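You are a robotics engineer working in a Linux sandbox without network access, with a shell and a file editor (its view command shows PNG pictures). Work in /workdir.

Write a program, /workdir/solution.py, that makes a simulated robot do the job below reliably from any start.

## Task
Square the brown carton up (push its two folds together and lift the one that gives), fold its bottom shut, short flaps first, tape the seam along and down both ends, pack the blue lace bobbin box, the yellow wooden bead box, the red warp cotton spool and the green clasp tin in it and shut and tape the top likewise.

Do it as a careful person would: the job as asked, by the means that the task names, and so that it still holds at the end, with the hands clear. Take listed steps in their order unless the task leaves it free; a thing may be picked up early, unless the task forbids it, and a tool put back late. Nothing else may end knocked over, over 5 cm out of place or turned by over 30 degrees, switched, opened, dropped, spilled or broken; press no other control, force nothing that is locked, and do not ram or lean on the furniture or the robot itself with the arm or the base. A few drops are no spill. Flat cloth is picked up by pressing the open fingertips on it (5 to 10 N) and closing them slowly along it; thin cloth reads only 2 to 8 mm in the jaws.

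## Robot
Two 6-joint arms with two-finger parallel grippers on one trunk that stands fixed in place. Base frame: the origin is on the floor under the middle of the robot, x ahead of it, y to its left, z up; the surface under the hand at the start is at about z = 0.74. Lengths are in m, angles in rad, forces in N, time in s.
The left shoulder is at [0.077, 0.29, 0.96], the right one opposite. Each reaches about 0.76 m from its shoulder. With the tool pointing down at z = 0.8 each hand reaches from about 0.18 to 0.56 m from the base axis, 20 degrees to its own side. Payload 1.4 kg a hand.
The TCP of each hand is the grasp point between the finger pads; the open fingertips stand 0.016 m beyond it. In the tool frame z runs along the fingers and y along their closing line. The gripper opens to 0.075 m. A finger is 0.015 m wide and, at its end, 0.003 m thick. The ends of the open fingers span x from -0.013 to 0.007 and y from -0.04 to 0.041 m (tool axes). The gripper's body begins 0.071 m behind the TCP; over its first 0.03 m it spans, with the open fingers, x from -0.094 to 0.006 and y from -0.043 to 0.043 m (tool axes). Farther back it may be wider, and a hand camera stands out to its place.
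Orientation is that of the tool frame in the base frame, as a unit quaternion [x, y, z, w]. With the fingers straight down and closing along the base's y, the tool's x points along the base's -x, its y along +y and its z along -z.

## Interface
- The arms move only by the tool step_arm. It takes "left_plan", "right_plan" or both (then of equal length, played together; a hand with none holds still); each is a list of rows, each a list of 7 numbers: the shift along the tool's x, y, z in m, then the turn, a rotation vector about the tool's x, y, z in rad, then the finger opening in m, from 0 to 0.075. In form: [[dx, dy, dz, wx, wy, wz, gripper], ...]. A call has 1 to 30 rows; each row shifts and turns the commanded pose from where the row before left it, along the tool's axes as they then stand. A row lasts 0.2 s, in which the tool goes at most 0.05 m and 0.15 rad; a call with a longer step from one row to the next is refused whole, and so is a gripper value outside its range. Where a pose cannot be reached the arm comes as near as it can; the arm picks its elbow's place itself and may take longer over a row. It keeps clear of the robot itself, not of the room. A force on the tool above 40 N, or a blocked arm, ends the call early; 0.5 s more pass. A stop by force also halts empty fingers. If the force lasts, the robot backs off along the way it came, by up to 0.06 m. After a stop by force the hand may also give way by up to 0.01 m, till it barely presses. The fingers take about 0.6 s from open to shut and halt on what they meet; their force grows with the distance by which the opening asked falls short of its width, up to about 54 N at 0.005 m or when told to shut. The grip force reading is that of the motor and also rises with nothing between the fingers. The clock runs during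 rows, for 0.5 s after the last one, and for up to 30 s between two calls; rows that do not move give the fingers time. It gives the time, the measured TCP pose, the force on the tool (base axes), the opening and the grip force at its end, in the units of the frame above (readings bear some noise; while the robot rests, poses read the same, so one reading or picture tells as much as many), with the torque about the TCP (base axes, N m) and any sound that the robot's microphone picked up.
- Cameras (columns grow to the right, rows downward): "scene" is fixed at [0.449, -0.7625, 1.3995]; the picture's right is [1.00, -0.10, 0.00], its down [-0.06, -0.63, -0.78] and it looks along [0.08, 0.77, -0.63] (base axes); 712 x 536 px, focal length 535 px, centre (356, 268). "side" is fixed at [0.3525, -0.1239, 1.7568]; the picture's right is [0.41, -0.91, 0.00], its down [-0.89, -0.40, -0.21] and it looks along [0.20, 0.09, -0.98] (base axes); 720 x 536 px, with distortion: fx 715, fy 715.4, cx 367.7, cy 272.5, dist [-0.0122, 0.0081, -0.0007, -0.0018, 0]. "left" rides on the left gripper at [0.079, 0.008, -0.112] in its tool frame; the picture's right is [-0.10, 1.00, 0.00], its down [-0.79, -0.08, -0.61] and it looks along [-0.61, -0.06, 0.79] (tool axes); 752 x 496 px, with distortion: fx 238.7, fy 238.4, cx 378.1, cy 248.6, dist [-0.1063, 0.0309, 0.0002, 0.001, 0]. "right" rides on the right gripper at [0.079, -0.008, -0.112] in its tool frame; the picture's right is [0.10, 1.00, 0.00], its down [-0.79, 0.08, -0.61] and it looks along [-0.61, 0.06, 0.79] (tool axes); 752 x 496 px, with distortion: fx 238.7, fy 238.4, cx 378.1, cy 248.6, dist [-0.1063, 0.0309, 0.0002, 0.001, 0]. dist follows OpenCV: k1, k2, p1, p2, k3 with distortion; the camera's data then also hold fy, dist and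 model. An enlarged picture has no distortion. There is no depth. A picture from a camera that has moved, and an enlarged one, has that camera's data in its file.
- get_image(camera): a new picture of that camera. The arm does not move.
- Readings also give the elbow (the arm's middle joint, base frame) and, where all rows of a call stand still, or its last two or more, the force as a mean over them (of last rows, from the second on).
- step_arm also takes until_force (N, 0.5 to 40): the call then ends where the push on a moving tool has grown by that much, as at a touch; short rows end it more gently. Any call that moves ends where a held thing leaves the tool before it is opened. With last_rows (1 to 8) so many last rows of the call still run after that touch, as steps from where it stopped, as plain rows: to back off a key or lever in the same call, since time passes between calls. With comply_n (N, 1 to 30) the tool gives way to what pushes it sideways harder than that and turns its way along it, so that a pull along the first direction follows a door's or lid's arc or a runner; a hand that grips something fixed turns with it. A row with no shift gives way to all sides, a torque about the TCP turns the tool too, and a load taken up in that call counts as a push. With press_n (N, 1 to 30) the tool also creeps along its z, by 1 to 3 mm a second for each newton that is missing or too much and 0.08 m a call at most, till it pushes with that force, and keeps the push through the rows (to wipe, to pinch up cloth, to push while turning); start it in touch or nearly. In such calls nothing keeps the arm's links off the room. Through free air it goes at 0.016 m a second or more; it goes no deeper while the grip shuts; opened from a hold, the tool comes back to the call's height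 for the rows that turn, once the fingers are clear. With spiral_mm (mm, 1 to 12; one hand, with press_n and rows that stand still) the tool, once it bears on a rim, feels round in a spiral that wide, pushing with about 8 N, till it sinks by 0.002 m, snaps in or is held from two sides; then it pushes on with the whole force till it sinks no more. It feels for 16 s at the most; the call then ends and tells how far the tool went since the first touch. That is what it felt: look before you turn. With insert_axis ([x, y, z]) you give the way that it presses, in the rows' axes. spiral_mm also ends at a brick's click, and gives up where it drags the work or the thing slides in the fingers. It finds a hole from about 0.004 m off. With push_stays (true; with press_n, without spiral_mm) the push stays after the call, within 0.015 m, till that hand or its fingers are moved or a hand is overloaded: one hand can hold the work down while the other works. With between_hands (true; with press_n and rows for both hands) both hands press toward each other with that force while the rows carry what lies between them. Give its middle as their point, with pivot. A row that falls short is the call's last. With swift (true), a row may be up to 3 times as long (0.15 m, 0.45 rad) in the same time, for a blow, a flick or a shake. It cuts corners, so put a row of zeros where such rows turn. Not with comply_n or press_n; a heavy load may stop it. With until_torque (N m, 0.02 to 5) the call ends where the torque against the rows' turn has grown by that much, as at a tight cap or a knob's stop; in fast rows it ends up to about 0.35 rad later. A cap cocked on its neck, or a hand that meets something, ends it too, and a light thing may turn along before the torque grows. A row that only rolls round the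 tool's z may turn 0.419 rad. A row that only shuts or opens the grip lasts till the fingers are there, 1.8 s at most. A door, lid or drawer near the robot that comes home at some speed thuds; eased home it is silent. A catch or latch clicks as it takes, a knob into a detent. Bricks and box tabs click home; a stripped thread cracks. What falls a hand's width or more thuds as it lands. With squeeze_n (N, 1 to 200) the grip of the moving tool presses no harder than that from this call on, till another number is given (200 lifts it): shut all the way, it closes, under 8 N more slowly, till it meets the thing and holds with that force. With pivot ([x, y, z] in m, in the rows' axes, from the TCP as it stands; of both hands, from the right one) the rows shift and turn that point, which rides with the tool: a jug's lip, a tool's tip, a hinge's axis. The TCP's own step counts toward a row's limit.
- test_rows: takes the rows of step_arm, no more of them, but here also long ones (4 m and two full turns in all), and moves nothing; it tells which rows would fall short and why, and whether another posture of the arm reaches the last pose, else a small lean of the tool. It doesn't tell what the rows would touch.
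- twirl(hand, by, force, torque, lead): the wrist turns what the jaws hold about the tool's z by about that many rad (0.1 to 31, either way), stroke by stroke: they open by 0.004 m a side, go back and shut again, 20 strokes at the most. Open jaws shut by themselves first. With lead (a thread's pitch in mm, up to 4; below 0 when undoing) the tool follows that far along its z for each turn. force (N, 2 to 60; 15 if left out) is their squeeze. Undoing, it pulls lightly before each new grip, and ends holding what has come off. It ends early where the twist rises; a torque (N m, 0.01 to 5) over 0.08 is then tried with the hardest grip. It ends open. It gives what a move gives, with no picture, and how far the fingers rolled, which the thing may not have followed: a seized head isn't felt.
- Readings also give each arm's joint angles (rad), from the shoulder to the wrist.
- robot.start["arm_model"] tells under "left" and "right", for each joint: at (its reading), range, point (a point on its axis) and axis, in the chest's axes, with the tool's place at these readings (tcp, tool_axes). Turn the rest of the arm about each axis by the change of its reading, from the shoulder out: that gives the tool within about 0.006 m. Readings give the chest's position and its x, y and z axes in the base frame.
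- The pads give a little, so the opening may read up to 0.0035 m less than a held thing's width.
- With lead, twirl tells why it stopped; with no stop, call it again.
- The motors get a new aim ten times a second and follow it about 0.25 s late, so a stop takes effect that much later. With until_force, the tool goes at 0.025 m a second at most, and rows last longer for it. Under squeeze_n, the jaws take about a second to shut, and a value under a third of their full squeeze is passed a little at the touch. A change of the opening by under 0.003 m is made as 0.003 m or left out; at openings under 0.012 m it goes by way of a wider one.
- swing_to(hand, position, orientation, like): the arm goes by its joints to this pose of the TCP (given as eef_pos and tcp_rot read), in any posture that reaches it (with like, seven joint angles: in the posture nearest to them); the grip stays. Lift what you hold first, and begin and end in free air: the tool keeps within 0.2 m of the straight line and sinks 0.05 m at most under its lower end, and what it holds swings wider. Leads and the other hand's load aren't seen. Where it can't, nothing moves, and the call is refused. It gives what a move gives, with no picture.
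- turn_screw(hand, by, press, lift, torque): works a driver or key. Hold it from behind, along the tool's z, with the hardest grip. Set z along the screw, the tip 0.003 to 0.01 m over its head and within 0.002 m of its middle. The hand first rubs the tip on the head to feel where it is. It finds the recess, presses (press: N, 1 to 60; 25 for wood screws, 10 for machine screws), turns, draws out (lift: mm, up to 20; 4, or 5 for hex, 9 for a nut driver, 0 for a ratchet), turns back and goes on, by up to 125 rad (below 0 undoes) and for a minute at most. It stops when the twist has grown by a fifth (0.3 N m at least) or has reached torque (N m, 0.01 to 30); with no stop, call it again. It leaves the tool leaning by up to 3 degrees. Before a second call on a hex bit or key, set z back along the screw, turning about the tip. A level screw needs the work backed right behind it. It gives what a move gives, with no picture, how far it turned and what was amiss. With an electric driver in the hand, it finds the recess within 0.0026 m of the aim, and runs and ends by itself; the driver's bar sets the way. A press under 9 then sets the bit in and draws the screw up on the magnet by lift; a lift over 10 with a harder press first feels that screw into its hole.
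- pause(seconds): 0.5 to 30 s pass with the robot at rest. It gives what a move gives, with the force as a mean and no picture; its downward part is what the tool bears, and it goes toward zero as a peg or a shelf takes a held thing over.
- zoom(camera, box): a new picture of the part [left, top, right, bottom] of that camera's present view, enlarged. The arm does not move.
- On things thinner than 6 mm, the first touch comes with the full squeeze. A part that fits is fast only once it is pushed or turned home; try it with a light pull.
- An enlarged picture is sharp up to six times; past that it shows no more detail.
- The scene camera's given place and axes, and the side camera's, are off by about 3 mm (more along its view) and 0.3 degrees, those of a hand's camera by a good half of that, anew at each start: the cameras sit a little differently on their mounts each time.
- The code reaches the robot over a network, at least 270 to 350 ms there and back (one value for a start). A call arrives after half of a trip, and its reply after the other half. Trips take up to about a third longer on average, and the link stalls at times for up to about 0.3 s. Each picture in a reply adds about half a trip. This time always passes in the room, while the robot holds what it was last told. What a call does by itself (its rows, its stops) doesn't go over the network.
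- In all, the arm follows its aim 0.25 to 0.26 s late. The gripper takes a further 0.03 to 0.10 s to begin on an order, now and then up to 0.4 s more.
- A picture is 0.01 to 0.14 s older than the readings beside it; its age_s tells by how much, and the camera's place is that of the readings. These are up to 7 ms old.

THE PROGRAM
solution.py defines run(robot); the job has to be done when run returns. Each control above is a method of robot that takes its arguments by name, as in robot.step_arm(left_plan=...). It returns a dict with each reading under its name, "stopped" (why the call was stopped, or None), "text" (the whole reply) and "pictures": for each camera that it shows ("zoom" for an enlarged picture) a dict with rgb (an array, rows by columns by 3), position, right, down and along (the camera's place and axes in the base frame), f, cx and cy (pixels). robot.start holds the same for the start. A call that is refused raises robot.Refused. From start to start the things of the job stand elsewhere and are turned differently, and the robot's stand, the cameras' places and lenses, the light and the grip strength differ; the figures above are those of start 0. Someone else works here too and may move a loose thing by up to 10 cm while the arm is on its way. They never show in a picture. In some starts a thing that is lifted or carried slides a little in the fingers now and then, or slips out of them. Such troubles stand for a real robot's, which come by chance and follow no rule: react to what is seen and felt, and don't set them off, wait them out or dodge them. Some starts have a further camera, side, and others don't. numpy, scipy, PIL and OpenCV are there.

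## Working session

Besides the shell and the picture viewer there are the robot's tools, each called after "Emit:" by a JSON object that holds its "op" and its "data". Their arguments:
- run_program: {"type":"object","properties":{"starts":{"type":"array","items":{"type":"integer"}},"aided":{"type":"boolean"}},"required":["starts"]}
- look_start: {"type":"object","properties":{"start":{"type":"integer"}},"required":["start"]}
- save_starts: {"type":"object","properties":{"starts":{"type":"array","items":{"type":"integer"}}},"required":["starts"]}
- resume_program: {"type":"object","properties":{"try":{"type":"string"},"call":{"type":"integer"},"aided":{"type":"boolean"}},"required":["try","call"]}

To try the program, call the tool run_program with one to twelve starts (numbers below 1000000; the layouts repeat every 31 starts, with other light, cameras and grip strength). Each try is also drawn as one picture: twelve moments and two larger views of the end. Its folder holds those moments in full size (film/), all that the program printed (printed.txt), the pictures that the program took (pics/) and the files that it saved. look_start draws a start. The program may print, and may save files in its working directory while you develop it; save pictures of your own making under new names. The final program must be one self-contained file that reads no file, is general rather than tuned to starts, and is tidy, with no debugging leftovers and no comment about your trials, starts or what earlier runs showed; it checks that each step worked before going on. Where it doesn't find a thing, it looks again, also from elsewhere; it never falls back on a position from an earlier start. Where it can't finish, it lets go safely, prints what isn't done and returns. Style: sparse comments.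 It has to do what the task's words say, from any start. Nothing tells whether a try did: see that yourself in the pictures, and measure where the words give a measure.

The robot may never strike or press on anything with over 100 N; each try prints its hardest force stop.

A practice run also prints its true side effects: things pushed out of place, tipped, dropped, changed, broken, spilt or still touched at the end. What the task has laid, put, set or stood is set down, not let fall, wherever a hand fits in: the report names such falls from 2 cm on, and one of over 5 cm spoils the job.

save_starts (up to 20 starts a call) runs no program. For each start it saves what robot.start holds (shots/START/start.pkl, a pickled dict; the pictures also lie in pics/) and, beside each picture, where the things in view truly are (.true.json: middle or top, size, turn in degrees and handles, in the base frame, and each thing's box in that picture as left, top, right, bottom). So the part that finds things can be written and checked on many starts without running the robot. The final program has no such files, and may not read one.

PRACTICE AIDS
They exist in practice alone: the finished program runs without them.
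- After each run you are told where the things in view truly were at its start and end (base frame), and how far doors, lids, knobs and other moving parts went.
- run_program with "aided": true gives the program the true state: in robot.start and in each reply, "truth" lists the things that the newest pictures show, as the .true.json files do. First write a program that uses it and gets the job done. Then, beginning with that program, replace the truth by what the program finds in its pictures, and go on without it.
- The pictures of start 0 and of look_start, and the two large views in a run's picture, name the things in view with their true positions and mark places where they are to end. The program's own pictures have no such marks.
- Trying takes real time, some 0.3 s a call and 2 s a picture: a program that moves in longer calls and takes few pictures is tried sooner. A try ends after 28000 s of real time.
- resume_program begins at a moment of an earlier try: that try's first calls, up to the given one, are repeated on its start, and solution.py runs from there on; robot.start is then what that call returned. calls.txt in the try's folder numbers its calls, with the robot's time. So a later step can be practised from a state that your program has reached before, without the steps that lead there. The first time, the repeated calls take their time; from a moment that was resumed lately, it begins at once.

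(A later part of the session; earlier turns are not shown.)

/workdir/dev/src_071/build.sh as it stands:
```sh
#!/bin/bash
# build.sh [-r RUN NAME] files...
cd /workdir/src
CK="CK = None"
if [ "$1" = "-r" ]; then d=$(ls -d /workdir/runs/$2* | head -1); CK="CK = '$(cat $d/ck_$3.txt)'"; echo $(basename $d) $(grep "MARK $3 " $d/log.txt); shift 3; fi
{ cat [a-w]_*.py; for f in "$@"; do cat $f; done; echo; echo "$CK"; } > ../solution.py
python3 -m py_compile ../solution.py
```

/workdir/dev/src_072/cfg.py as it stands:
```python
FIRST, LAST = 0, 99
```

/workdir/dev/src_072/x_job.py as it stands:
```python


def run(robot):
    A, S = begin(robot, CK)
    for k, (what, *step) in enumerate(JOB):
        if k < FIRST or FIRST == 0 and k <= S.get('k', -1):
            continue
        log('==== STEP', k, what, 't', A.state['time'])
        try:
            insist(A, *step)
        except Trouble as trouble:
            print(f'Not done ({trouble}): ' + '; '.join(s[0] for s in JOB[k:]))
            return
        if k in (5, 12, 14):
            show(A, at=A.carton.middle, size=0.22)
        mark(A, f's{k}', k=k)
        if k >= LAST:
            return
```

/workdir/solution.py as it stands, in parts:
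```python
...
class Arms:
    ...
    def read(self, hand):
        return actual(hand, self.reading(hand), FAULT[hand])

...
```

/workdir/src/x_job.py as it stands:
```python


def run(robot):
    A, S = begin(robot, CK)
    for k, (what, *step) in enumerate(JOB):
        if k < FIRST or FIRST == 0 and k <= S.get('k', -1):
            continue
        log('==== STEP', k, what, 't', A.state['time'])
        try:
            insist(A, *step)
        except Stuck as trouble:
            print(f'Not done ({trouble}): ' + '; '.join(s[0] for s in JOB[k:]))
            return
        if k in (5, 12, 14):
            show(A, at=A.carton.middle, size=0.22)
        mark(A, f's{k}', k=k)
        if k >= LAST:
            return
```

View /tmp/m.png

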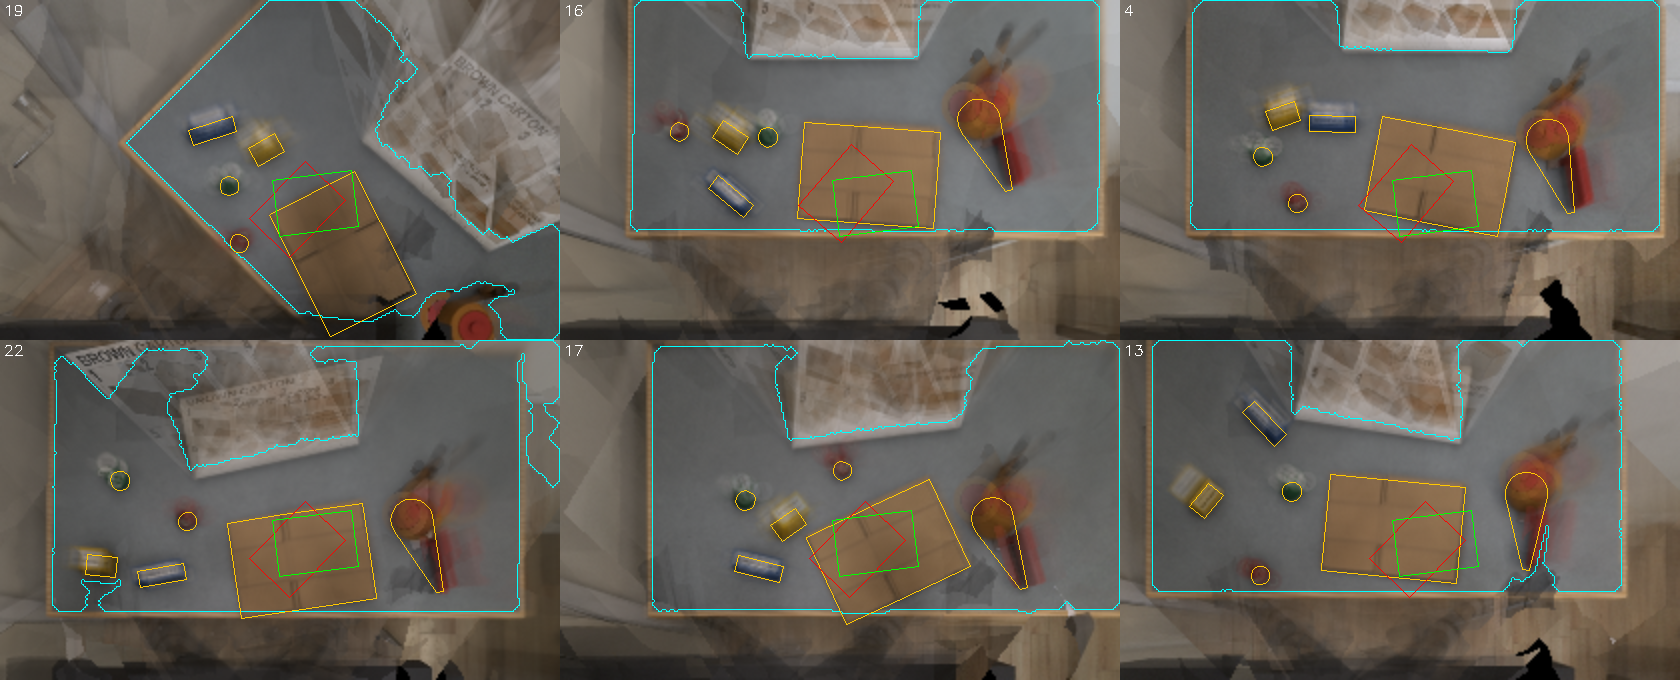

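```bash
cd /workdir/src; ./build.sh dev.py x_job.py cfg.py; python3 -c "import ast;ast.parse(open('/workdir/solution.py').read())"; mkdir -p ../dev/src_073; cp *.py ../dev/src_073/
```

```text
(no output)
```

Emit:
{"op": "run_program", "data": {"starts": [16,35,17,25,26,27,28,29,30,37,54,41], "aided": true}}

```text
start 16: the program ran to its end; ended at 1107 s after 610 calls; force stops 0; side effects: none; picture: runs/073_start16/film.png
truly, at the start (base frame, m): blue lace bobbin box middle [0.455, 0.167, 0.754], turned -130.0 degrees; brown carton inside top [0.469, -0.103, 0.813], turned -94.0 degrees; yellow wooden bead box middle [0.603, 0.169, 0.758], turned -123.0 degrees; red warp cotton spool middle [0.616, 0.296, 0.761], turned 109.0 degrees; green clasp tin middle [0.603, 0.075, 0.757], turned -155.0 degrees; brown carton front bottom flap middle [0.429, -0.1, 0.741], turned to 0.0 degrees (shut 90.0, open 0.0); brown carton left bottom flap middle [0.434, -0.07, 0.747], turned to 0.0 degrees (shut 90.0, open 0.0); brown carton back bottom flap middle [0.419, -0.239, 0.75], turned to 0.0 degrees (shut 90.0, open 0.0); brown carton right bottom flap middle [0.42, -0.269, 0.744], turned to -0.0 degrees (shut 90.0, open 0.0); brown carton left wall middle [0.516, -0.076, 0.747], turned to 2.0 degrees (shut 90.0, open 0.0); brown carton back wall middle [0.504, -0.245, 0.75], turned to 178.0 degrees (shut 90.0, open 0.0); brown carton right wall middle [0.502, -0.276, 0.744], turned to 2.0 degrees (shut 90.0, open 0.0); brown carton left top flap middle [0.598, -0.082, 0.747], turned to 0.0 degrees (shut 90.0, open 0.0); brown carton front top flap middle [0.599, -0.112, 0.741], turned to 0.0 degrees (shut 90.0, open 0.0); brown carton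 back top flap middle [0.589, -0.252, 0.75], turned to 0.0 degrees (shut 90.0, open 0.0); brown carton right top flap middle [0.583, -0.281, 0.744], turned to -0.0 degrees (shut 90.0, open 0.0)
truly, at the end (base frame, m): brown carton middle [0.491, -0.069, 0.791], turned -35.0 degrees; brown carton inside top [0.45, -0.128, 0.747], turned -35.0 degrees; red tape gun middle [0.618, -0.47, 0.769], turned 15.0 degrees; brown carton left top flap middle [0.398, -0.09, 0.838], turned to 90.0 degrees (shut 90.0, open 0.0); brown carton left wall middle [0.368, -0.07, 0.791], turned to 88.7 degrees (shut 90.0, open 0.0); brown carton front top flap middle [0.471, -0.098, 0.841], turned to 90.3 degrees (shut 90.0, open 0.0); brown carton back top flap middle [0.432, -0.159, 0.841], turned to 90.2 degrees (shut 90.0, open 0.0); brown carton right top flap middle [0.505, -0.167, 0.838], turned to 90.0 degrees (shut 90.0, open 0.0); brown carton back wall middle [0.412, -0.188, 0.791], turned to 91.3 degrees (shut 90.0, open 0.0); brown carton right wall middle [0.535, -0.187, 0.791], turned to 88.7 degrees (shut 90.0, open 0.0)
truly, parts that move: brown carton front bottom flap turns from 90 (shut) to 0 (open) degrees: 0 at the start, 0 to 90.5 on the way, 90 at the end; brown carton left bottom flap turns from 90 (shut) to 0 (open) degrees: 0 at the start, 0 to 159.8 on the way, 89.7 at the end; brown carton back bottom flap turns from 90 (shut) to 0 (open) degrees: 0 at the start, -29 to 90.4 on the way, 90 at the end; brown carton right bottom flap turns from 90 (shut) to 0 (open) degrees: -0 at the start, -0 to 159.7 on the way, 89.7 at the end; brown carton left wall turns from 90 (shut) to 0 (open) degrees: 2 at the start, 2 to 135 on the way, 88.7 at the end; brown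 carton back wall turns from 90 (shut) to 0 (open) degrees: 178 at the start, 45 to 178 on the way, 91.3 at the end; brown carton right wall turns from 90 (shut) to 0 (open) degrees: 2 at the start, 2 to 135 on the way, 88.7 at the end; brown carton left top flap turns from 90 (shut) to 0 (open) degrees: 0 at the start, -90.2 to 141.2 on the way, 90 at the end
Setback: a long flap stays up

start 35: the program ran to its end; ended at 1104 s after 587 calls; force stops 0; side effects: none; picture: runs/073_start35/film.png
truly, at the start (base frame, m): blue lace bobbin box middle [0.637, 0.066, 0.754], turned 88.0 degrees; brown carton inside top [0.476, -0.124, 0.813], turned -101.0 degrees; yellow wooden bead box middle [0.656, 0.188, 0.758], turned 109.0 degrees; red warp cotton spool middle [0.438, 0.151, 0.761], turned -101.0 degrees; green clasp tin middle [0.554, 0.238, 0.757], turned -101.0 degrees; brown carton back bottom flap middle [0.41, -0.254, 0.75], turned to 0.0 degrees (shut 90.0, open 0.0); brown carton front bottom flap middle [0.436, -0.117, 0.741], turned to 0.0 degrees (shut 90.0, open 0.0); brown carton left bottom flap middle [0.445, -0.088, 0.747], turned to 0.0 degrees (shut 90.0, open 0.0); brown carton right bottom flap middle [0.407, -0.284, 0.744], turned to -0.0 degrees (shut 90.0, open 0.0); brown carton back wall middle [0.494, -0.27, 0.75], turned to 178.0 degrees (shut 90.0, open 0.0); brown carton left wall middle [0.526, -0.103, 0.747], turned to 2.0 degrees (shut 90.0, open 0.0); brown carton right wall middle [0.488, -0.3, 0.744], turned to 2.0 degrees (shut 90.0, open 0.0); brown carton back top flap middle [0.578, -0.286, 0.75], turned to 0.0 degrees (shut 90.0, open 0.0); brown carton front top flap middle [0.604, -0.149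, 0.741], turned to 0.0 degrees (shut 90.0, open 0.0); brown carton left top flap middle [0.606, -0.119, 0.747], turned to 0.0 degrees (shut 90.0, open 0.0); brown carton right top flap middle [0.569, -0.315, 0.744], turned to -0.0 degrees (shut 90.0, open 0.0)
truly, at the end (base frame, m): brown carton middle [0.509, -0.062, 0.791], turned -40.0 degrees; red tape gun middle [0.567, -0.486, 0.769], turned 11.0 degrees; brown carton left top flap middle [0.413, -0.074, 0.838], turned to 90.0 degrees (shut 90.0, open 0.0); brown carton left wall middle [0.386, -0.052, 0.791], turned to 88.9 degrees (shut 90.0, open 0.0); brown carton front top flap middle [0.486, -0.089, 0.841], turned to 90.3 degrees (shut 90.0, open 0.0); brown carton back top flap middle [0.441, -0.146, 0.841], turned to 90.2 degrees (shut 90.0, open 0.0); brown carton right top flap middle [0.513, -0.161, 0.838], turned to 90.0 degrees (shut 90.0, open 0.0); brown carton back wall middle [0.418, -0.173, 0.791], turned to 91.1 degrees (shut 90.0, open 0.0); brown carton back bottom flap middle [0.441, -0.146, 0.742], turned to 90.0 degrees (shut 90.0, open 0.0); brown carton right wall middle [0.541, -0.183, 0.791], turned to 88.9 degrees (shut 90.0, open 0.0)
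truly, parts that move: brown carton back bottom flap turns from 90 (shut) to 0 (open) degrees: 0 at the start, -30.6 to 90.4 on the way, 90 at the end; brown carton front bottom flap turns from 90 (shut) to 0 (open) degrees: 0 at the start, 0 to 90.5 on the way, 90 at the end; brown carton left bottom flap turns from 90 (shut) to 0 (open) degrees: 0 at the start, 0 to 159.6 on the way, 89.7 at the end; brown carton right bottom flap turns from 90 (shut) to 0 (open) degrees: -0 at the start, -0 to 158.4 on the way, 89.7 at the end; brown carton back wall turns from 90 (shut) to 0 (open) degrees: 178 at the start, 45 to 178 on the way, 91.1 at the end; brown carton left wall turns from 90 (shut) to 0 (open) degrees: 2 at the start, 2 to 135 on the way, 88.9 at the end; brown carton right wall turns from 90 (shut) to 0 (open) degrees: 2 at the start, 2 to 135 on the way, 88.9 at the end; brown carton back top flap turns from 90 (shut) to 0 (open) degrees: 0 at the start, -0.4 to 90.3 on the way, 90.2 at the end
Setback: the blue lace bobbin box has moved

start 17: the program ran to its end; ended at 371 s after 209 calls; force stops 0; side effects: none; picture: runs/073_start17/film.png
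truly, at the start (base frame, m): brown carton middle [0.387, -0.157, 0.741], turned -65.0 degrees; blue lace bobbin box middle [0.375, 0.101, 0.754], turned 76.0 degrees; brown carton inside top [0.346, -0.176, 0.813], turned -65.0 degrees; yellow wooden bead box middle [0.484, 0.027, 0.758], turned -54.0 degrees; red warp cotton spool middle [0.619, -0.105, 0.761], turned -52.0 degrees; green clasp tin middle [0.545, 0.135, 0.757], turned 13.0 degrees; brown carton front bottom flap middle [0.309, -0.193, 0.741], turned to 0.0 degrees (shut 90.0, open 0.0); brown carton left bottom flap middle [0.3, -0.164, 0.747], turned to 0.0 degrees (shut 90.0, open 0.0); brown carton back bottom flap middle [0.369, -0.32, 0.75], turned to 0.0 degrees (shut 90.0, open 0.0); brown carton left wall middle [0.374, -0.129, 0.747], turned to 2.0 degrees (shut 90.0, open 0.0); brown carton back wall middle [0.446, -0.283, 0.75], turned to 178.0 degrees (shut 90.0, open 0.0); brown carton right bottom flap middle [0.385, -0.345, 0.744], turned to -0.0 degrees (shut 90.0, open 0.0); brown carton left top flap middle [0.448, -0.095, 0.747], turned to 0.0 degrees (shut 90.0, open 0.0); brown carton front top flap middle [0.464, -0.12, 0.741], turned to 0.0 degrees (shut 90.0, open 0.0); brown carton back top flap middle [0.523, -0.247, 0.75], turned to 0.0 degrees (shut 90.0, open 0.0); red tape gun middle [0.465, -0.5, 0.769], turned 16.0 degrees
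truly, at the end (base frame, m): brown carton middle [0.387, -0.157, 0.741], turned -65.0 degrees; blue lace bobbin box middle [0.467, 0.249, 0.754], turned 0.0 degrees; brown carton inside top [0.346, -0.176, 0.813], turned -65.0 degrees; yellow wooden bead box middle [0.436, 0.16, 0.758], turned 0.0 degrees; red warp cotton spool middle [0.607, -0.103, 0.761], turned -52.0 degrees; green clasp tin middle [0.545, 0.135, 0.757], turned 13.0 degrees; brown carton back top flap middle [0.523, -0.247, 0.75], turned to 0.0 degrees (shut 90.0, open 0.0); brown carton front top flap middle [0.464, -0.12, 0.741], turned to 0.0 degrees (shut 90.0, open 0.0); brown carton left top flap middle [0.448, -0.095, 0.747], turned to 0.0 degrees (shut 90.0, open 0.0); brown carton back wall middle [0.446, -0.283, 0.75], turned to 178.0 degrees (shut 90.0, open 0.0); brown carton left wall middle [0.374, -0.129, 0.747], turned to 2.0 degrees (shut 90.0, open 0.0); carton leaflet middle [0.793, -0.181, 0.873], turned -83.0 degrees; brown carton back bottom flap middle [0.369, -0.32, 0.75], turned to 0.0 degrees (shut 90.0, open 0.0); brown carton right bottom flap middle [0.385, -0.345, 0.744], turned to -0.0 degrees (shut 90.0, open 0.0); brown carton front bottom flap middle [0.309, -0.193, 0.741], turned to 0.0 degrees (shut 90.0, open 0.0); door lever middle [0.139, 0.472, 1.021], turned to -0.0 degrees (shut 0.0, open 40.0)
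truly, parts that move: brown carton front bottom flap turns from 90 (shut) to 0 (open) degrees: 0 at the start, 0 to 0 on the way, 0 at the end; brown carton left bottom flap turns from 90 (shut) to 0 (open) degrees: 0 at the start, 0 to 0 on the way, 0 at the end; brown carton back bottom flap turns from 90 (shut) to 0 (open) degrees: 0 at the start, 0 to 0 on the way, 0 at the end; brown carton left wall turns from 90 (shut) to 0 (open) degrees: 2 at the start, 2 to 2 on the way, 2 at the end; brown carton back wall turns from 90 (shut) to 0 (open) degrees: 178 at the start, 178 to 178 on the way, 178 at the end; brown carton right bottom flap turns from 90 (shut) to 0 (open) degrees: -0 at the start, -0 to -0 on the way, -0 at the end; brown carton left top flap turns from 90 (shut) to 0 (open) degrees: 0 at the start, 0 to 0 on the way, 0 at the end; brown carton front top flap turns from 90 (shut) to 0 (open) degrees: 0 at the start, 0 to 0 on the way, 0 at the end
Setback: the right arm has no free way
Setback: the right arm has no free way
Setback: the right arm has no free way
Setback: the right arm has no free way
Setback: the right arm has no free way
Setback: the right arm has no free way
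Setback: the right arm has no free way
Setback: the right arm has no free way
Not done (the right arm has no free way): make room; square the carton up; stand it bottom up; fold the bottom shut; tape the bottom; change ends; turn the carton over; open the top; pack the blue lace bobbin box; pack the yellow wooden bead box; pack the red warp cotton spool; pack the green clasp tin; fold the top shut; tape the top; put the tape gun back

start 25: the program ran to its end; ended at 984 s after 530 calls; force stops 0; side effects: none; picture: runs/073_start25/film.png
truly, at the start (base frame, m): brown carton middle [0.405, -0.062, 0.741], turned -79.0 degrees; blue lace bobbin box middle [0.415, 0.271, 0.754], turned 134.0 degrees; brown carton inside top [0.361, -0.07, 0.813], turned -79.0 degrees; yellow wooden bead box middle [0.578, 0.128, 0.758], turned -104.0 degrees; red warp cotton spool middle [0.393, 0.162, 0.761], turned -52.0 degrees; green clasp tin middle [0.563, 0.233, 0.757], turned -91.0 degrees; brown carton front bottom flap middle [0.321, -0.078, 0.741], turned to 0.0 degrees (shut 90.0, open 0.0); brown carton left bottom flap middle [0.318, -0.047, 0.747], turned to 0.0 degrees (shut 90.0, open 0.0); brown carton back bottom flap middle [0.347, -0.215, 0.75], turned to 0.0 degrees (shut 90.0, open 0.0); brown carton left wall middle [0.399, -0.032, 0.747], turned to 2.0 degrees (shut 90.0, open 0.0); brown carton back wall middle [0.431, -0.199, 0.75], turned to 178.0 degrees (shut 90.0, open 0.0); brown carton right bottom flap middle [0.356, -0.244, 0.744], turned to -0.0 degrees (shut 90.0, open 0.0); brown carton right wall middle [0.437, -0.229, 0.744], turned to 2.0 degrees (shut 90.0, open 0.0); brown carton left top flap middle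 [0.479, -0.016, 0.747], turned to 0.0 degrees (shut 90.0, open 0.0); brown carton front top flap middle [0.488, -0.045, 0.741], turned to 0.0 degrees (shut 90.0, open 0.0); brown carton back top flap middle [0.515, -0.183, 0.75], turned to 0.0 degrees (shut 90.0, open 0.0)
truly, at the end (base frame, m): brown carton middle [0.464, -0.102, 0.791], turned -38.0 degrees; red tape gun middle [0.531, -0.459, 0.769], turned 8.0 degrees; brown carton left top flap middle [0.369, -0.118, 0.838], turned to 90.0 degrees (shut 90.0, open 0.0); brown carton left wall middle [0.341, -0.097, 0.791], turned to 89.1 degrees (shut 90.0, open 0.0); brown carton front top flap middle [0.442, -0.13, 0.841], turned to 90.3 degrees (shut 90.0, open 0.0); brown carton right wall middle [0.501, -0.221, 0.791], turned to 89.1 degrees (shut 90.0, open 0.0); brown carton back top flap middle [0.4, -0.188, 0.841], turned to 90.2 degrees (shut 90.0, open 0.0); brown carton back wall middle [0.378, -0.216, 0.791], turned to 90.9 degrees (shut 90.0, open 0.0); brown carton right top flap middle [0.473, -0.2, 0.838], turned to 90.0 degrees (shut 90.0, open 0.0); brown carton right bottom flap middle [0.473, -0.2, 0.745], turned to 89.7 degrees (shut 90.0, open 0.0); brown carton back bottom flap middle [0.4, -0.188, 0.741], turned to 90.0 degrees (shut 90.0, open 0.0)
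truly, parts that move: brown carton front bottom flap turns from 90 (shut) to 0 (open) degrees: 0 at the start, -0.9 to 90.5 on the way, 90 at the end; brown carton left bottom flap turns from 90 (shut) to 0 (open) degrees: 0 at the start, -0.1 to 159.6 on the way, 89.7 at the end; brown carton back bottom flap turns from 90 (shut) to 0 (open) degrees: 0 at the start, -30.5 to 90.4 on the way, 90 at the end; brown carton left wall turns from 90 (shut) to 0 (open) degrees: 2 at the start, 2 to 135 on the way, 89.1 at the end; brown carton back wall turns from 90 (shut) to 0 (open) degrees: 178 at the start, 45 to 178 on the way, 90.9 at the end; brown carton right bottom flap turns from 90 (shut) to 0 (open) degrees: -0 at the start, -0 to 159.1 on the way, 89.7 at the end; brown carton right wall turns from 90 (shut) to 0 (open) degrees: 2 at the start, 2 to 135 on the way, 89.1 at the end; brown carton left top flap turns from 90 (shut) to 0 (open) degrees: 0 at the start, -89.6 to 141.3 on the way, 90 at the end

start 26: the program ran to its end; ended at 1061 s after 588 calls; force stops 0; side effects: none; picture: runs/073_start26/film.png
truly, at the start (base frame, m): brown carton middle [0.404, -0.074, 0.741], turned -21.0 degrees; blue lace bobbin box middle [0.339, 0.318, 0.754], turned 39.0 degrees; brown carton inside top [0.388, -0.115, 0.813], turned -21.0 degrees; yellow wooden bead box middle [0.508, 0.252, 0.758], turned 67.0 degrees; red warp cotton spool middle [0.462, 0.133, 0.761], turned 41.0 degrees; green clasp tin middle [0.601, 0.251, 0.757], turned 48.0 degrees; brown carton left bottom flap middle [0.346, -0.139, 0.747], turned to 0.0 degrees (shut 90.0, open 0.0); brown carton front bottom flap middle [0.373, -0.153, 0.741], turned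 to 0.0 degrees (shut 90.0, open 0.0); brown carton left wall middle [0.376, -0.063, 0.747], turned to 2.0 degrees (shut 90.0, open 0.0); brown carton left top flap middle [0.406, 0.013, 0.747], turned to 0.0 degrees (shut 90.0, open 0.0); brown carton front top flap middle [0.435, 0.006, 0.741], turned to 0.0 degrees (shut 90.0, open 0.0); brown carton back bottom flap middle [0.503, -0.205, 0.75], turned to 0.0 degrees (shut 90.0, open 0.0); brown carton back wall middle [0.534, -0.125, 0.75], turned to 178.0 degrees (shut 90.0, open 0.0); brown carton right bottom flap middle [0.532, -0.212, 0.744], turned to -0.0 degrees (shut 90.0, open 0.0); brown carton right wall middle [0.563, -0.136, 0.744], turned to 2.0 degrees (shut 90.0, open 0.0); brown carton back top flap middle [0.566, -0.046, 0.75], turned to 0.0 degrees (shut 90.0, open 0.0)
truly, at the end (base frame, m): brown carton middle [0.475, -0.088, 0.791], turned -44.0 degrees; red tape gun middle [0.489, -0.405, 0.769], turned 33.0 degrees; brown carton left top flap middle [0.379, -0.094, 0.838], turned to 90.0 degrees (shut 90.0, open 0.0); brown carton left wall middle [0.353, -0.069, 0.791], turned to 88.9 degrees (shut 90.0, open 0.0); brown carton front top flap middle [0.45, -0.114, 0.841], turned to 90.3 degrees (shut 90.0, open 0.0); brown carton right wall middle [0.499, -0.211, 0.791], turned to 88.9 degrees (shut 90.0, open 0.0); brown carton back top flap middle [0.402, -0.167, 0.841], turned to 90.3 degrees (shut 90.0, open 0.0); brown carton back wall middle [0.377, -0.192, 0.791], turned to 91.1 degrees (shut 90.0, open 0.0); brown carton right top flap middle [0.473, -0.187, 0.838], turned to 90.0 degrees (shut 90.0, open 0.0); brown carton right bottom flap middle [0.473, -0.187, 0.745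], turned to 89.7 degrees (shut 90.0, open 0.0)
truly, parts that move: brown carton left bottom flap turns from 90 (shut) to 0 (open) degrees: 0 at the start, 0 to 159.6 on the way, 89.7 at the end; brown carton front bottom flap turns from 90 (shut) to 0 (open) degrees: 0 at the start, 0 to 90.5 on the way, 90 at the end; brown carton left wall turns from 90 (shut) to 0 (open) degrees: 2 at the start, 2 to 135 on the way, 88.9 at the end; brown carton left top flap turns from 90 (shut) to 0 (open) degrees: 0 at the start, -93.1 to 141.3 on the way, 90 at the end; brown carton front top flap turns from 90 (shut) to 0 (open) degrees: 0 at the start, -3.2 to 90.3 on the way, 90.3 at the end; brown carton back bottom flap turns from 90 (shut) to 0 (open) degrees: 0 at the start, -30.2 to 90.4 on the way, 90 at the end; brown carton back wall turns from 90 (shut) to 0 (open) degrees: 178 at the start, 45 to 178 on the way, 91.1 at the end; brown carton right bottom flap turns from 90 (shut) to 0 (open) degrees: -0 at the start, -0 to 158 on the way, 89.7 at the end
Setback: the fingers missed the red warp cotton spool
Setback: the red warp cotton spool has moved

start 27: the program ran to its end; ended at 1173 s after 624 calls; force stops 1, the hardest at 40 N; side effects: none; picture: runs/073_start27/film.png
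truly, at the start (base frame, m): blue lace bobbin box middle [0.439, 0.243, 0.754], turned -130.0 degrees; brown carton inside top [0.425, 0.058, 0.813], turned -93.0 degrees; yellow wooden bead box middle [0.662, 0.261, 0.758], turned -20.0 degrees; red warp cotton spool middle [0.544, 0.256, 0.761], turned 105.0 degrees; green clasp tin middle [0.721, 0.126, 0.757], turned -51.0 degrees; brown carton back bottom flap middle [0.376, -0.08, 0.75], turned to 0.0 degrees (shut 90.0, open 0.0); brown carton right bottom flap middle [0.378, -0.11, 0.744], turned to -0.0 degrees (shut 90.0, open 0.0); brown carton back wall middle [0.462, -0.084, 0.75], turned to 178.0 degrees (shut 90.0, open 0.0); brown carton right wall middle [0.46, -0.115, 0.744], turned to 2.0 degrees (shut 90.0, open 0.0); brown carton front bottom flap middle [0.384, 0.06, 0.741], turned to 0.0 degrees (shut 90.0, open 0.0); brown carton left bottom flap middle [0.389, 0.09, 0.747], turned to 0.0 degrees (shut 90.0, open 0.0); brown carton back top flap middle [0.547, -0.089, 0.75], turned to 0.0 degrees (shut 90.0, open 0.0); brown carton left wall middle [0.471, 0.085, 0.747], turned to 2.0 degrees (shut 90.0, open 0.0); brown carton right top flap middle [0.542, -0.119, 0.744], turned to -0.0 degrees (shut 90.0, open 0.0); brown carton front top flap middle [0.554, 0.051, 0.741], turned to 0.0 degrees (shut 90.0, open 0.0); brown carton left top flap middle [0.553, 0.081, 0.747], turned to 0.0 degrees (shut 90.0, open 0.0)
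truly, at the end (base frame, m): brown carton middle [0.506, -0.069, 0.791], turned -36.0 degrees; red tape gun middle [0.618, -0.371, 0.769], turned 23.0 degrees; brown carton left top flap middle [0.412, -0.089, 0.838], turned to 90.0 degrees (shut 90.0, open 0.0); brown carton left wall middle [0.383, -0.069, 0.791], turned to 88.6 degrees (shut 90.0, open 0.0); brown carton right wall middle [0.548, -0.187, 0.791], turned to 88.6 degrees (shut 90.0, open 0.0); brown carton front top flap middle [0.485, -0.098, 0.841], turned to 90.3 degrees (shut 90.0, open 0.0); brown carton right top flap middle [0.519, -0.167, 0.838], turned to 90.0 degrees (shut 90.0, open 0.0); brown carton back wall middle [0.425, -0.187, 0.791], turned to 91.4 degrees (shut 90.0, open 0.0); brown carton right bottom flap middle [0.519, -0.167, 0.745], turned to 89.7 degrees (shut 90.0, open 0.0); brown carton back top flap middle [0.445, -0.158, 0.841], turned to 90.2 degrees (shut 90.0, open 0.0)
truly, parts that move: brown carton back bottom flap turns from 90 (shut) to 0 (open) degrees: 0 at the start, -30.5 to 90.4 on the way, 90 at the end; brown carton right bottom flap turns from 90 (shut) to 0 (open) degrees: -0 at the start, -0 to 159.6 on the way, 89.7 at the end; brown carton back wall turns from 90 (shut) to 0 (open) degrees: 178 at the start, 45 to 178 on the way, 91.4 at the end; brown carton right wall turns from 90 (shut) to 0 (open) degrees: 2 at the start, 2 to 135 on the way, 88.6 at the end; brown carton front bottom flap turns from 90 (shut) to 0 (open) degrees: 0 at the start, 0 to 90.5 on the way, 90 at the end; brown carton left bottom flap turns from 90 (shut) to 0 (open) degrees: 0 at the start, 0 to 158.2 on the way, 89.7 at the end; brown carton back top flap turns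 from 90 (shut) to 0 (open) degrees: 0 at the start, 0 to 90.3 on the way, 90.2 at the end; brown carton left wall turns from 90 (shut) to 0 (open) degrees: 2 at the start, 2 to 135 on the way, 88.6 at the end
Setback: an arm was stopped: stopped in row 3 (right hand): the force on the tool passed its limit at 40 N (the readings are from after the stop); the commanded pose is now the measured one
Setback: the red warp cotton spool has moved
Setback: the carton has moved

start 28: the program ran to its end; ended at 1587 s after 877 calls; force stops 0; side effects: none; picture: runs/073_start28/film.png
truly, at the start (base frame, m): blue lace bobbin box middle [0.377, 0.17, 0.754], turned -75.0 degrees; brown carton inside top [0.447, -0.054, 0.813], turned -80.0 degrees; yellow wooden bead box middle [0.61, 0.326, 0.758], turned -130.0 degrees; red warp cotton spool middle [0.459, 0.118, 0.761], turned 93.0 degrees; green clasp tin middle [0.378, 0.304, 0.757], turned 79.0 degrees; brown carton front bottom flap middle [0.407, -0.061, 0.741], turned to 0.0 degrees (shut 90.0, open 0.0); brown carton left bottom flap middle [0.405, -0.03, 0.747], turned to 0.0 degrees (shut 90.0, open 0.0); brown carton back bottom flap middle [0.43, -0.198, 0.75], turned to 0.0 degrees (shut 90.0, open 0.0); brown carton left wall middle [0.486, -0.017, 0.747], turned to 2.0 degrees (shut 90.0, open 0.0); brown carton back wall middle [0.515, -0.184, 0.75], turned to 178.0 degrees (shut 90.0, open 0.0); brown carton left top flap middle [0.567, -0.003, 0.747], turned to 0.0 degrees (shut 90.0, open 0.0); brown carton front top flap middle [0.575, -0.032, 0.741], turned to 0.0 degrees (shut 90.0, open 0.0); brown carton back top flap middle [0.599, -0.17, 0.75], turned to 0.0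 degrees (shut 90.0, open 0.0); red tape gun middle [0.512, -0.419, 0.769], turned -11.0 degrees
truly, at the end (base frame, m): brown carton middle [0.471, -0.108, 0.791], turned -44.0 degrees; red tape gun middle [0.512, -0.421, 0.769], turned -11.0 degrees; brown carton right wall middle [0.493, -0.23, 0.791], turned to 90.3 degrees (shut 90.0, open 0.0); brown carton left top flap middle [0.373, -0.114, 0.838], turned to 90.0 degrees (shut 90.0, open 0.0); brown carton right top flap middle [0.468, -0.205, 0.838], turned to 90.0 degrees (shut 90.0, open 0.0); brown carton back wall middle [0.37, -0.211, 0.791], turned to 89.7 degrees (shut 90.0, open 0.0); brown carton left wall middle [0.348, -0.089, 0.791], turned to 90.3 degrees (shut 90.0, open 0.0); brown carton back top flap middle [0.395, -0.185, 0.841], turned to 90.2 degrees (shut 90.0, open 0.0); brown carton front top flap middle [0.446, -0.134, 0.841], turned to 90.3 degrees (shut 90.0, open 0.0); brown carton back bottom flap middle [0.395, -0.185, 0.742], turned to 90.0 degrees (shut 90.0, open 0.0)
truly, parts that move: brown carton front bottom flap turns from 90 (shut) to 0 (open) degrees: 0 at the start, 0 to 90.9 on the way, 90 at the end; brown carton left bottom flap turns from 90 (shut) to 0 (open) degrees: 0 at the start, 0 to 160.4 on the way, 89.7 at the end; brown carton back bottom flap turns from 90 (shut) to 0 (open) degrees: 0 at the start, -30 to 90.9 on the way, 90 at the end; brown carton left wall turns from 90 (shut) to 0 (open) degrees: 2 at the start, 2 to 135 on the way, 90.3 at the end; brown carton back wall turns from 90 (shut) to 0 (open) degrees: 178 at the start, 45 to 178 on the way, 89.7 at the end; brown carton left top flap turns from 90 (shut) to 0 (open) degrees: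 0 at the start, -87.9 to 141.2 on the way, 90 at the end; brown carton front top flap turns from 90 (shut) to 0 (open) degrees: 0 at the start, -2.7 to 90.4 on the way, 90.3 at the end; brown carton back top flap turns from 90 (shut) to 0 (open) degrees: 0 at the start, -3.7 to 90.3 on the way, 90.2 at the end
Setback: a short flap stays up
Setback: the tape does not cover the seam and both ends
Setback: the gun slipped from the fingers
Setback: the tape does not cover the seam and both ends
Setback: the tape gun has slid in the fingers
Setback: the gun has moved
Setback: the tape does not cover the seam and both ends
Setback: the tape gun has slid in the fingers
Setback: the tape gun has slid in the fingers

start 29: the program ran to its end; ended at 1112 s after 633 calls; force stops 0; side effects: none; picture: runs/073_start29/film.png
truly, at the start (base frame, m): brown carton middle [0.438, -0.043, 0.741], turned 15.0 degrees; blue lace bobbin box middle [0.343, 0.195, 0.754], turned -113.0 degrees; brown carton inside top [0.449, -0.086, 0.813], turned 15.0 degrees; yellow wooden bead box middle [0.448, 0.241, 0.758], turned 31.0 degrees; red warp cotton spool middle [0.564, 0.251, 0.761], turned -72.0 degrees; green clasp tin middle [0.417, 0.348, 0.757], turned 96.0 degrees; brown carton left wall middle [0.409, -0.051, 0.747], turned to 2.0 degrees (shut 90.0, open 0.0); brown carton left bottom flap middle [0.43, -0.13, 0.747], turned to 0.0 degrees (shut 90.0, open 0.0); brown carton left top flap middle [0.388, 0.029, 0.747], turned to 0.0 degrees (shut 90.0, open 0.0); brown carton front bottom flap middle [0.46, -0.126, 0.741], turned to 0.0 degrees (shut 90.0, open 0.0); brown carton front top flap middle [0.416, 0.04, 0.741], turned to 0.0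 degrees (shut 90.0, open 0.0); brown carton back wall middle [0.573, -0.007, 0.75], turned to 178.0 degrees (shut 90.0, open 0.0); brown carton back bottom flap middle [0.595, -0.089, 0.75], turned to 0.0 degrees (shut 90.0, open 0.0); brown carton back top flap middle [0.551, 0.076, 0.75], turned to 0.0 degrees (shut 90.0, open 0.0); door lever middle [0.139, 0.572, 1.021], turned to -0.0 degrees (shut 0.0, open 40.0); red tape gun middle [0.537, -0.378, 0.769], turned 11.0 degrees
truly, at the end (base frame, m): brown carton middle [0.476, -0.104, 0.791], turned -45.0 degrees; red tape gun middle [0.544, -0.384, 0.769], turned 10.0 degrees; brown carton right wall middle [0.497, -0.227, 0.791], turned to 89.2 degrees (shut 90.0, open 0.0); brown carton left top flap middle [0.379, -0.107, 0.838], turned to 90.0 degrees (shut 90.0, open 0.0); brown carton right top flap middle [0.472, -0.202, 0.838], turned to 90.0 degrees (shut 90.0, open 0.0); brown carton left wall middle [0.354, -0.083, 0.791], turned to 89.2 degrees (shut 90.0, open 0.0); brown carton back wall middle [0.375, -0.206, 0.791], turned to 90.8 degrees (shut 90.0, open 0.0); brown carton right bottom flap middle [0.471, -0.202, 0.745], turned to 89.7 degrees (shut 90.0, open 0.0); brown carton front top flap middle [0.45, -0.129, 0.841], turned to 90.3 degrees (shut 90.0, open 0.0); brown carton back top flap middle [0.4, -0.181, 0.841], turned to 90.2 degrees (shut 90.0, open 0.0); carton leaflet middle [0.818, -0.184, 0.873], turned -91.0 degrees
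truly, parts that move: brown carton left wall turns from 90 (shut) to 0 (open) degrees: 2 at the start, 2 to 135 on the way, 89.2 at the end; brown carton left bottom flap turns from 90 (shut) to 0 (open) degrees: 0 at the start, 0 to 158.4 on the way, 89.7 at the end; brown carton left top flap turns from 90 (shut) to 0 (open) degrees: 0 at the start, -89.6 to 141.1 on the way, 90 at the end; brown carton front bottom flap turns from 90 (shut) to 0 (open) degrees: 0 at the start, 0 to 90.5 on the way, 90 at the end; brown carton front top flap turns from 90 (shut) to 0 (open) degrees: 0 at the start, -2.1 to 90.3 on the way, 90.3 at the end; brown carton back wall turns from 90 (shut) to 0 (open) degrees: 178 at the start, 45 to 178 on the way, 90.8 at the end; brown carton back bottom flap turns from 90 (shut) to 0 (open) degrees: 0 at the start, -31.2 to 90.4 on the way, 90 at the end; brown carton back top flap turns from 90 (shut) to 0 (open) degrees: 0 at the start, -0.3 to 90.3 on the way, 90.2 at the end
Setback: the blue lace bobbin box slipped from the fingers
Setback: the yellow wooden bead box slipped from the fingers

start 30: the program ran to its end; ended at 1097 s after 578 calls; force stops 0; side effects: none; picture: runs/073_start30/film.png
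truly, at the start (base frame, m): brown carton middle [0.31, 0.025, 0.741], turned -93.0 degrees; blue lace bobbin box middle [0.359, 0.202, 0.754], turned 11.0 degrees; brown carton inside top [0.266, 0.027, 0.813], turned -93.0 degrees; yellow wooden bead box middle [0.491, 0.108, 0.758], turned -91.0 degrees; red warp cotton spool middle [0.538, 0.256, 0.761], turned 150.0 degrees; green clasp tin middle [0.427, 0.312, 0.757], turned -46.0 degrees; brown carton back wall middle [0.302, -0.115, 0.75], turned to 178.0 degrees (shut 90.0, open 0.0); brown carton front bottom flap middle [0.225, 0.029, 0.741], turned to 0.0 degrees (shut 90.0, open 0.0); brown carton back bottom flap middle [0.217, -0.11, 0.75], turned to 0.0 degrees (shut 90.0, open 0.0); brown carton left wall middle [0.312, 0.055, 0.747], turned to 2.0 degrees (shut 90.0, open 0.0); brown carton left bottom flap middle [0.23, 0.059, 0.747], turned to 0.0 degrees (shut 90.0, open 0.0); brown carton right wall middle [0.301, -0.145, 0.744], turned to 2.0 degrees (shut 90.0, open 0.0); brown carton right bottom flap middle [0.219, -0.141, 0.744], turned to -0.0 degrees (shut 90.0, open 0.0); brown carton front top flap middle [0.395, 0.02, 0.741], turned to 0.0 degrees (shut 90.0, open 0.0); brown carton back top flap middle [0.388, -0.12, 0.75], turned to 0.0 degrees (shut 90.0, open 0.0); brown carton left top flap middle [0.394, 0.05, 0.747], turned to 0.0 degrees (shut 90.0, open 0.0)
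truly, at the end (base frame, m): brown carton middle [0.458, -0.105, 0.791], turned -38.0 degrees; brown carton inside top [0.414, -0.161, 0.747], turned -38.0 degrees; red tape gun middle [0.501, -0.463, 0.769], turned -9.0 degrees; brown carton left top flap middle [0.363, -0.121, 0.838], turned to 90.0 degrees (shut 90.0, open 0.0); brown carton left wall middle [0.335, -0.1, 0.791], turned to 88.7 degrees (shut 90.0, open 0.0); brown carton front top flap middle [0.436, -0.133, 0.841], turned to 90.3 degrees (shut 90.0, open 0.0); brown carton back wall middle [0.372, -0.22, 0.791], turned to 91.3 degrees (shut 90.0, open 0.0); brown carton right wall middle [0.495, -0.225, 0.791], turned to 88.7 degrees (shut 90.0, open 0.0); brown carton right top flap middle [0.466, -0.204, 0.838], turned to 90.0 degrees (shut 90.0, open 0.0); brown carton back top flap middle [0.394, -0.192, 0.841], turned to 90.2 degrees (shut 90.0, open 0.0); brown carton back bottom flap middle [0.394, -0.192, 0.741], turned to 90.0 degrees (shut 90.0, open 0.0)
truly, parts that move: brown carton back wall turns from 90 (shut) to 0 (open) degrees: 178 at the start, 45 to 178 on the way, 91.3 at the end; brown carton front bottom flap turns from 90 (shut) to 0 (open) degrees: 0 at the start, 0 to 90.5 on the way, 90 at the end; brown carton back bottom flap turns from 90 (shut) to 0 (open) degrees: 0 at the start, -31 to 90.4 on the way, 90 at the end; brown carton left wall turns from 90 (shut) to 0 (open) degrees: 2 at the start, 2 to 135 on the way, 88.7 at the end; brown carton left bottom flap turns from 90 (shut) to 0 (open) degrees: 0 at the start, 0 to 160.6 on the way, 89.7 at the end; brown carton right wall turns from 90 (shut) to 0 (open) degrees: 2 at the start, 2 to 135 on the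 way, 88.7 at the end; brown carton right bottom flap turns from 90 (shut) to 0 (open) degrees: -0 at the start, -0 to 161.2 on the way, 89.7 at the end; brown carton front top flap turns from 90 (shut) to 0 (open) degrees: 0 at the start, -4.1 to 90.4 on the way, 90.3 at the end
Setback: the blue lace bobbin box has moved

start 37: the program ran to its end; ended at 1131 s after 621 calls; force stops 0; side effects: none; picture: runs/073_start37/film.png
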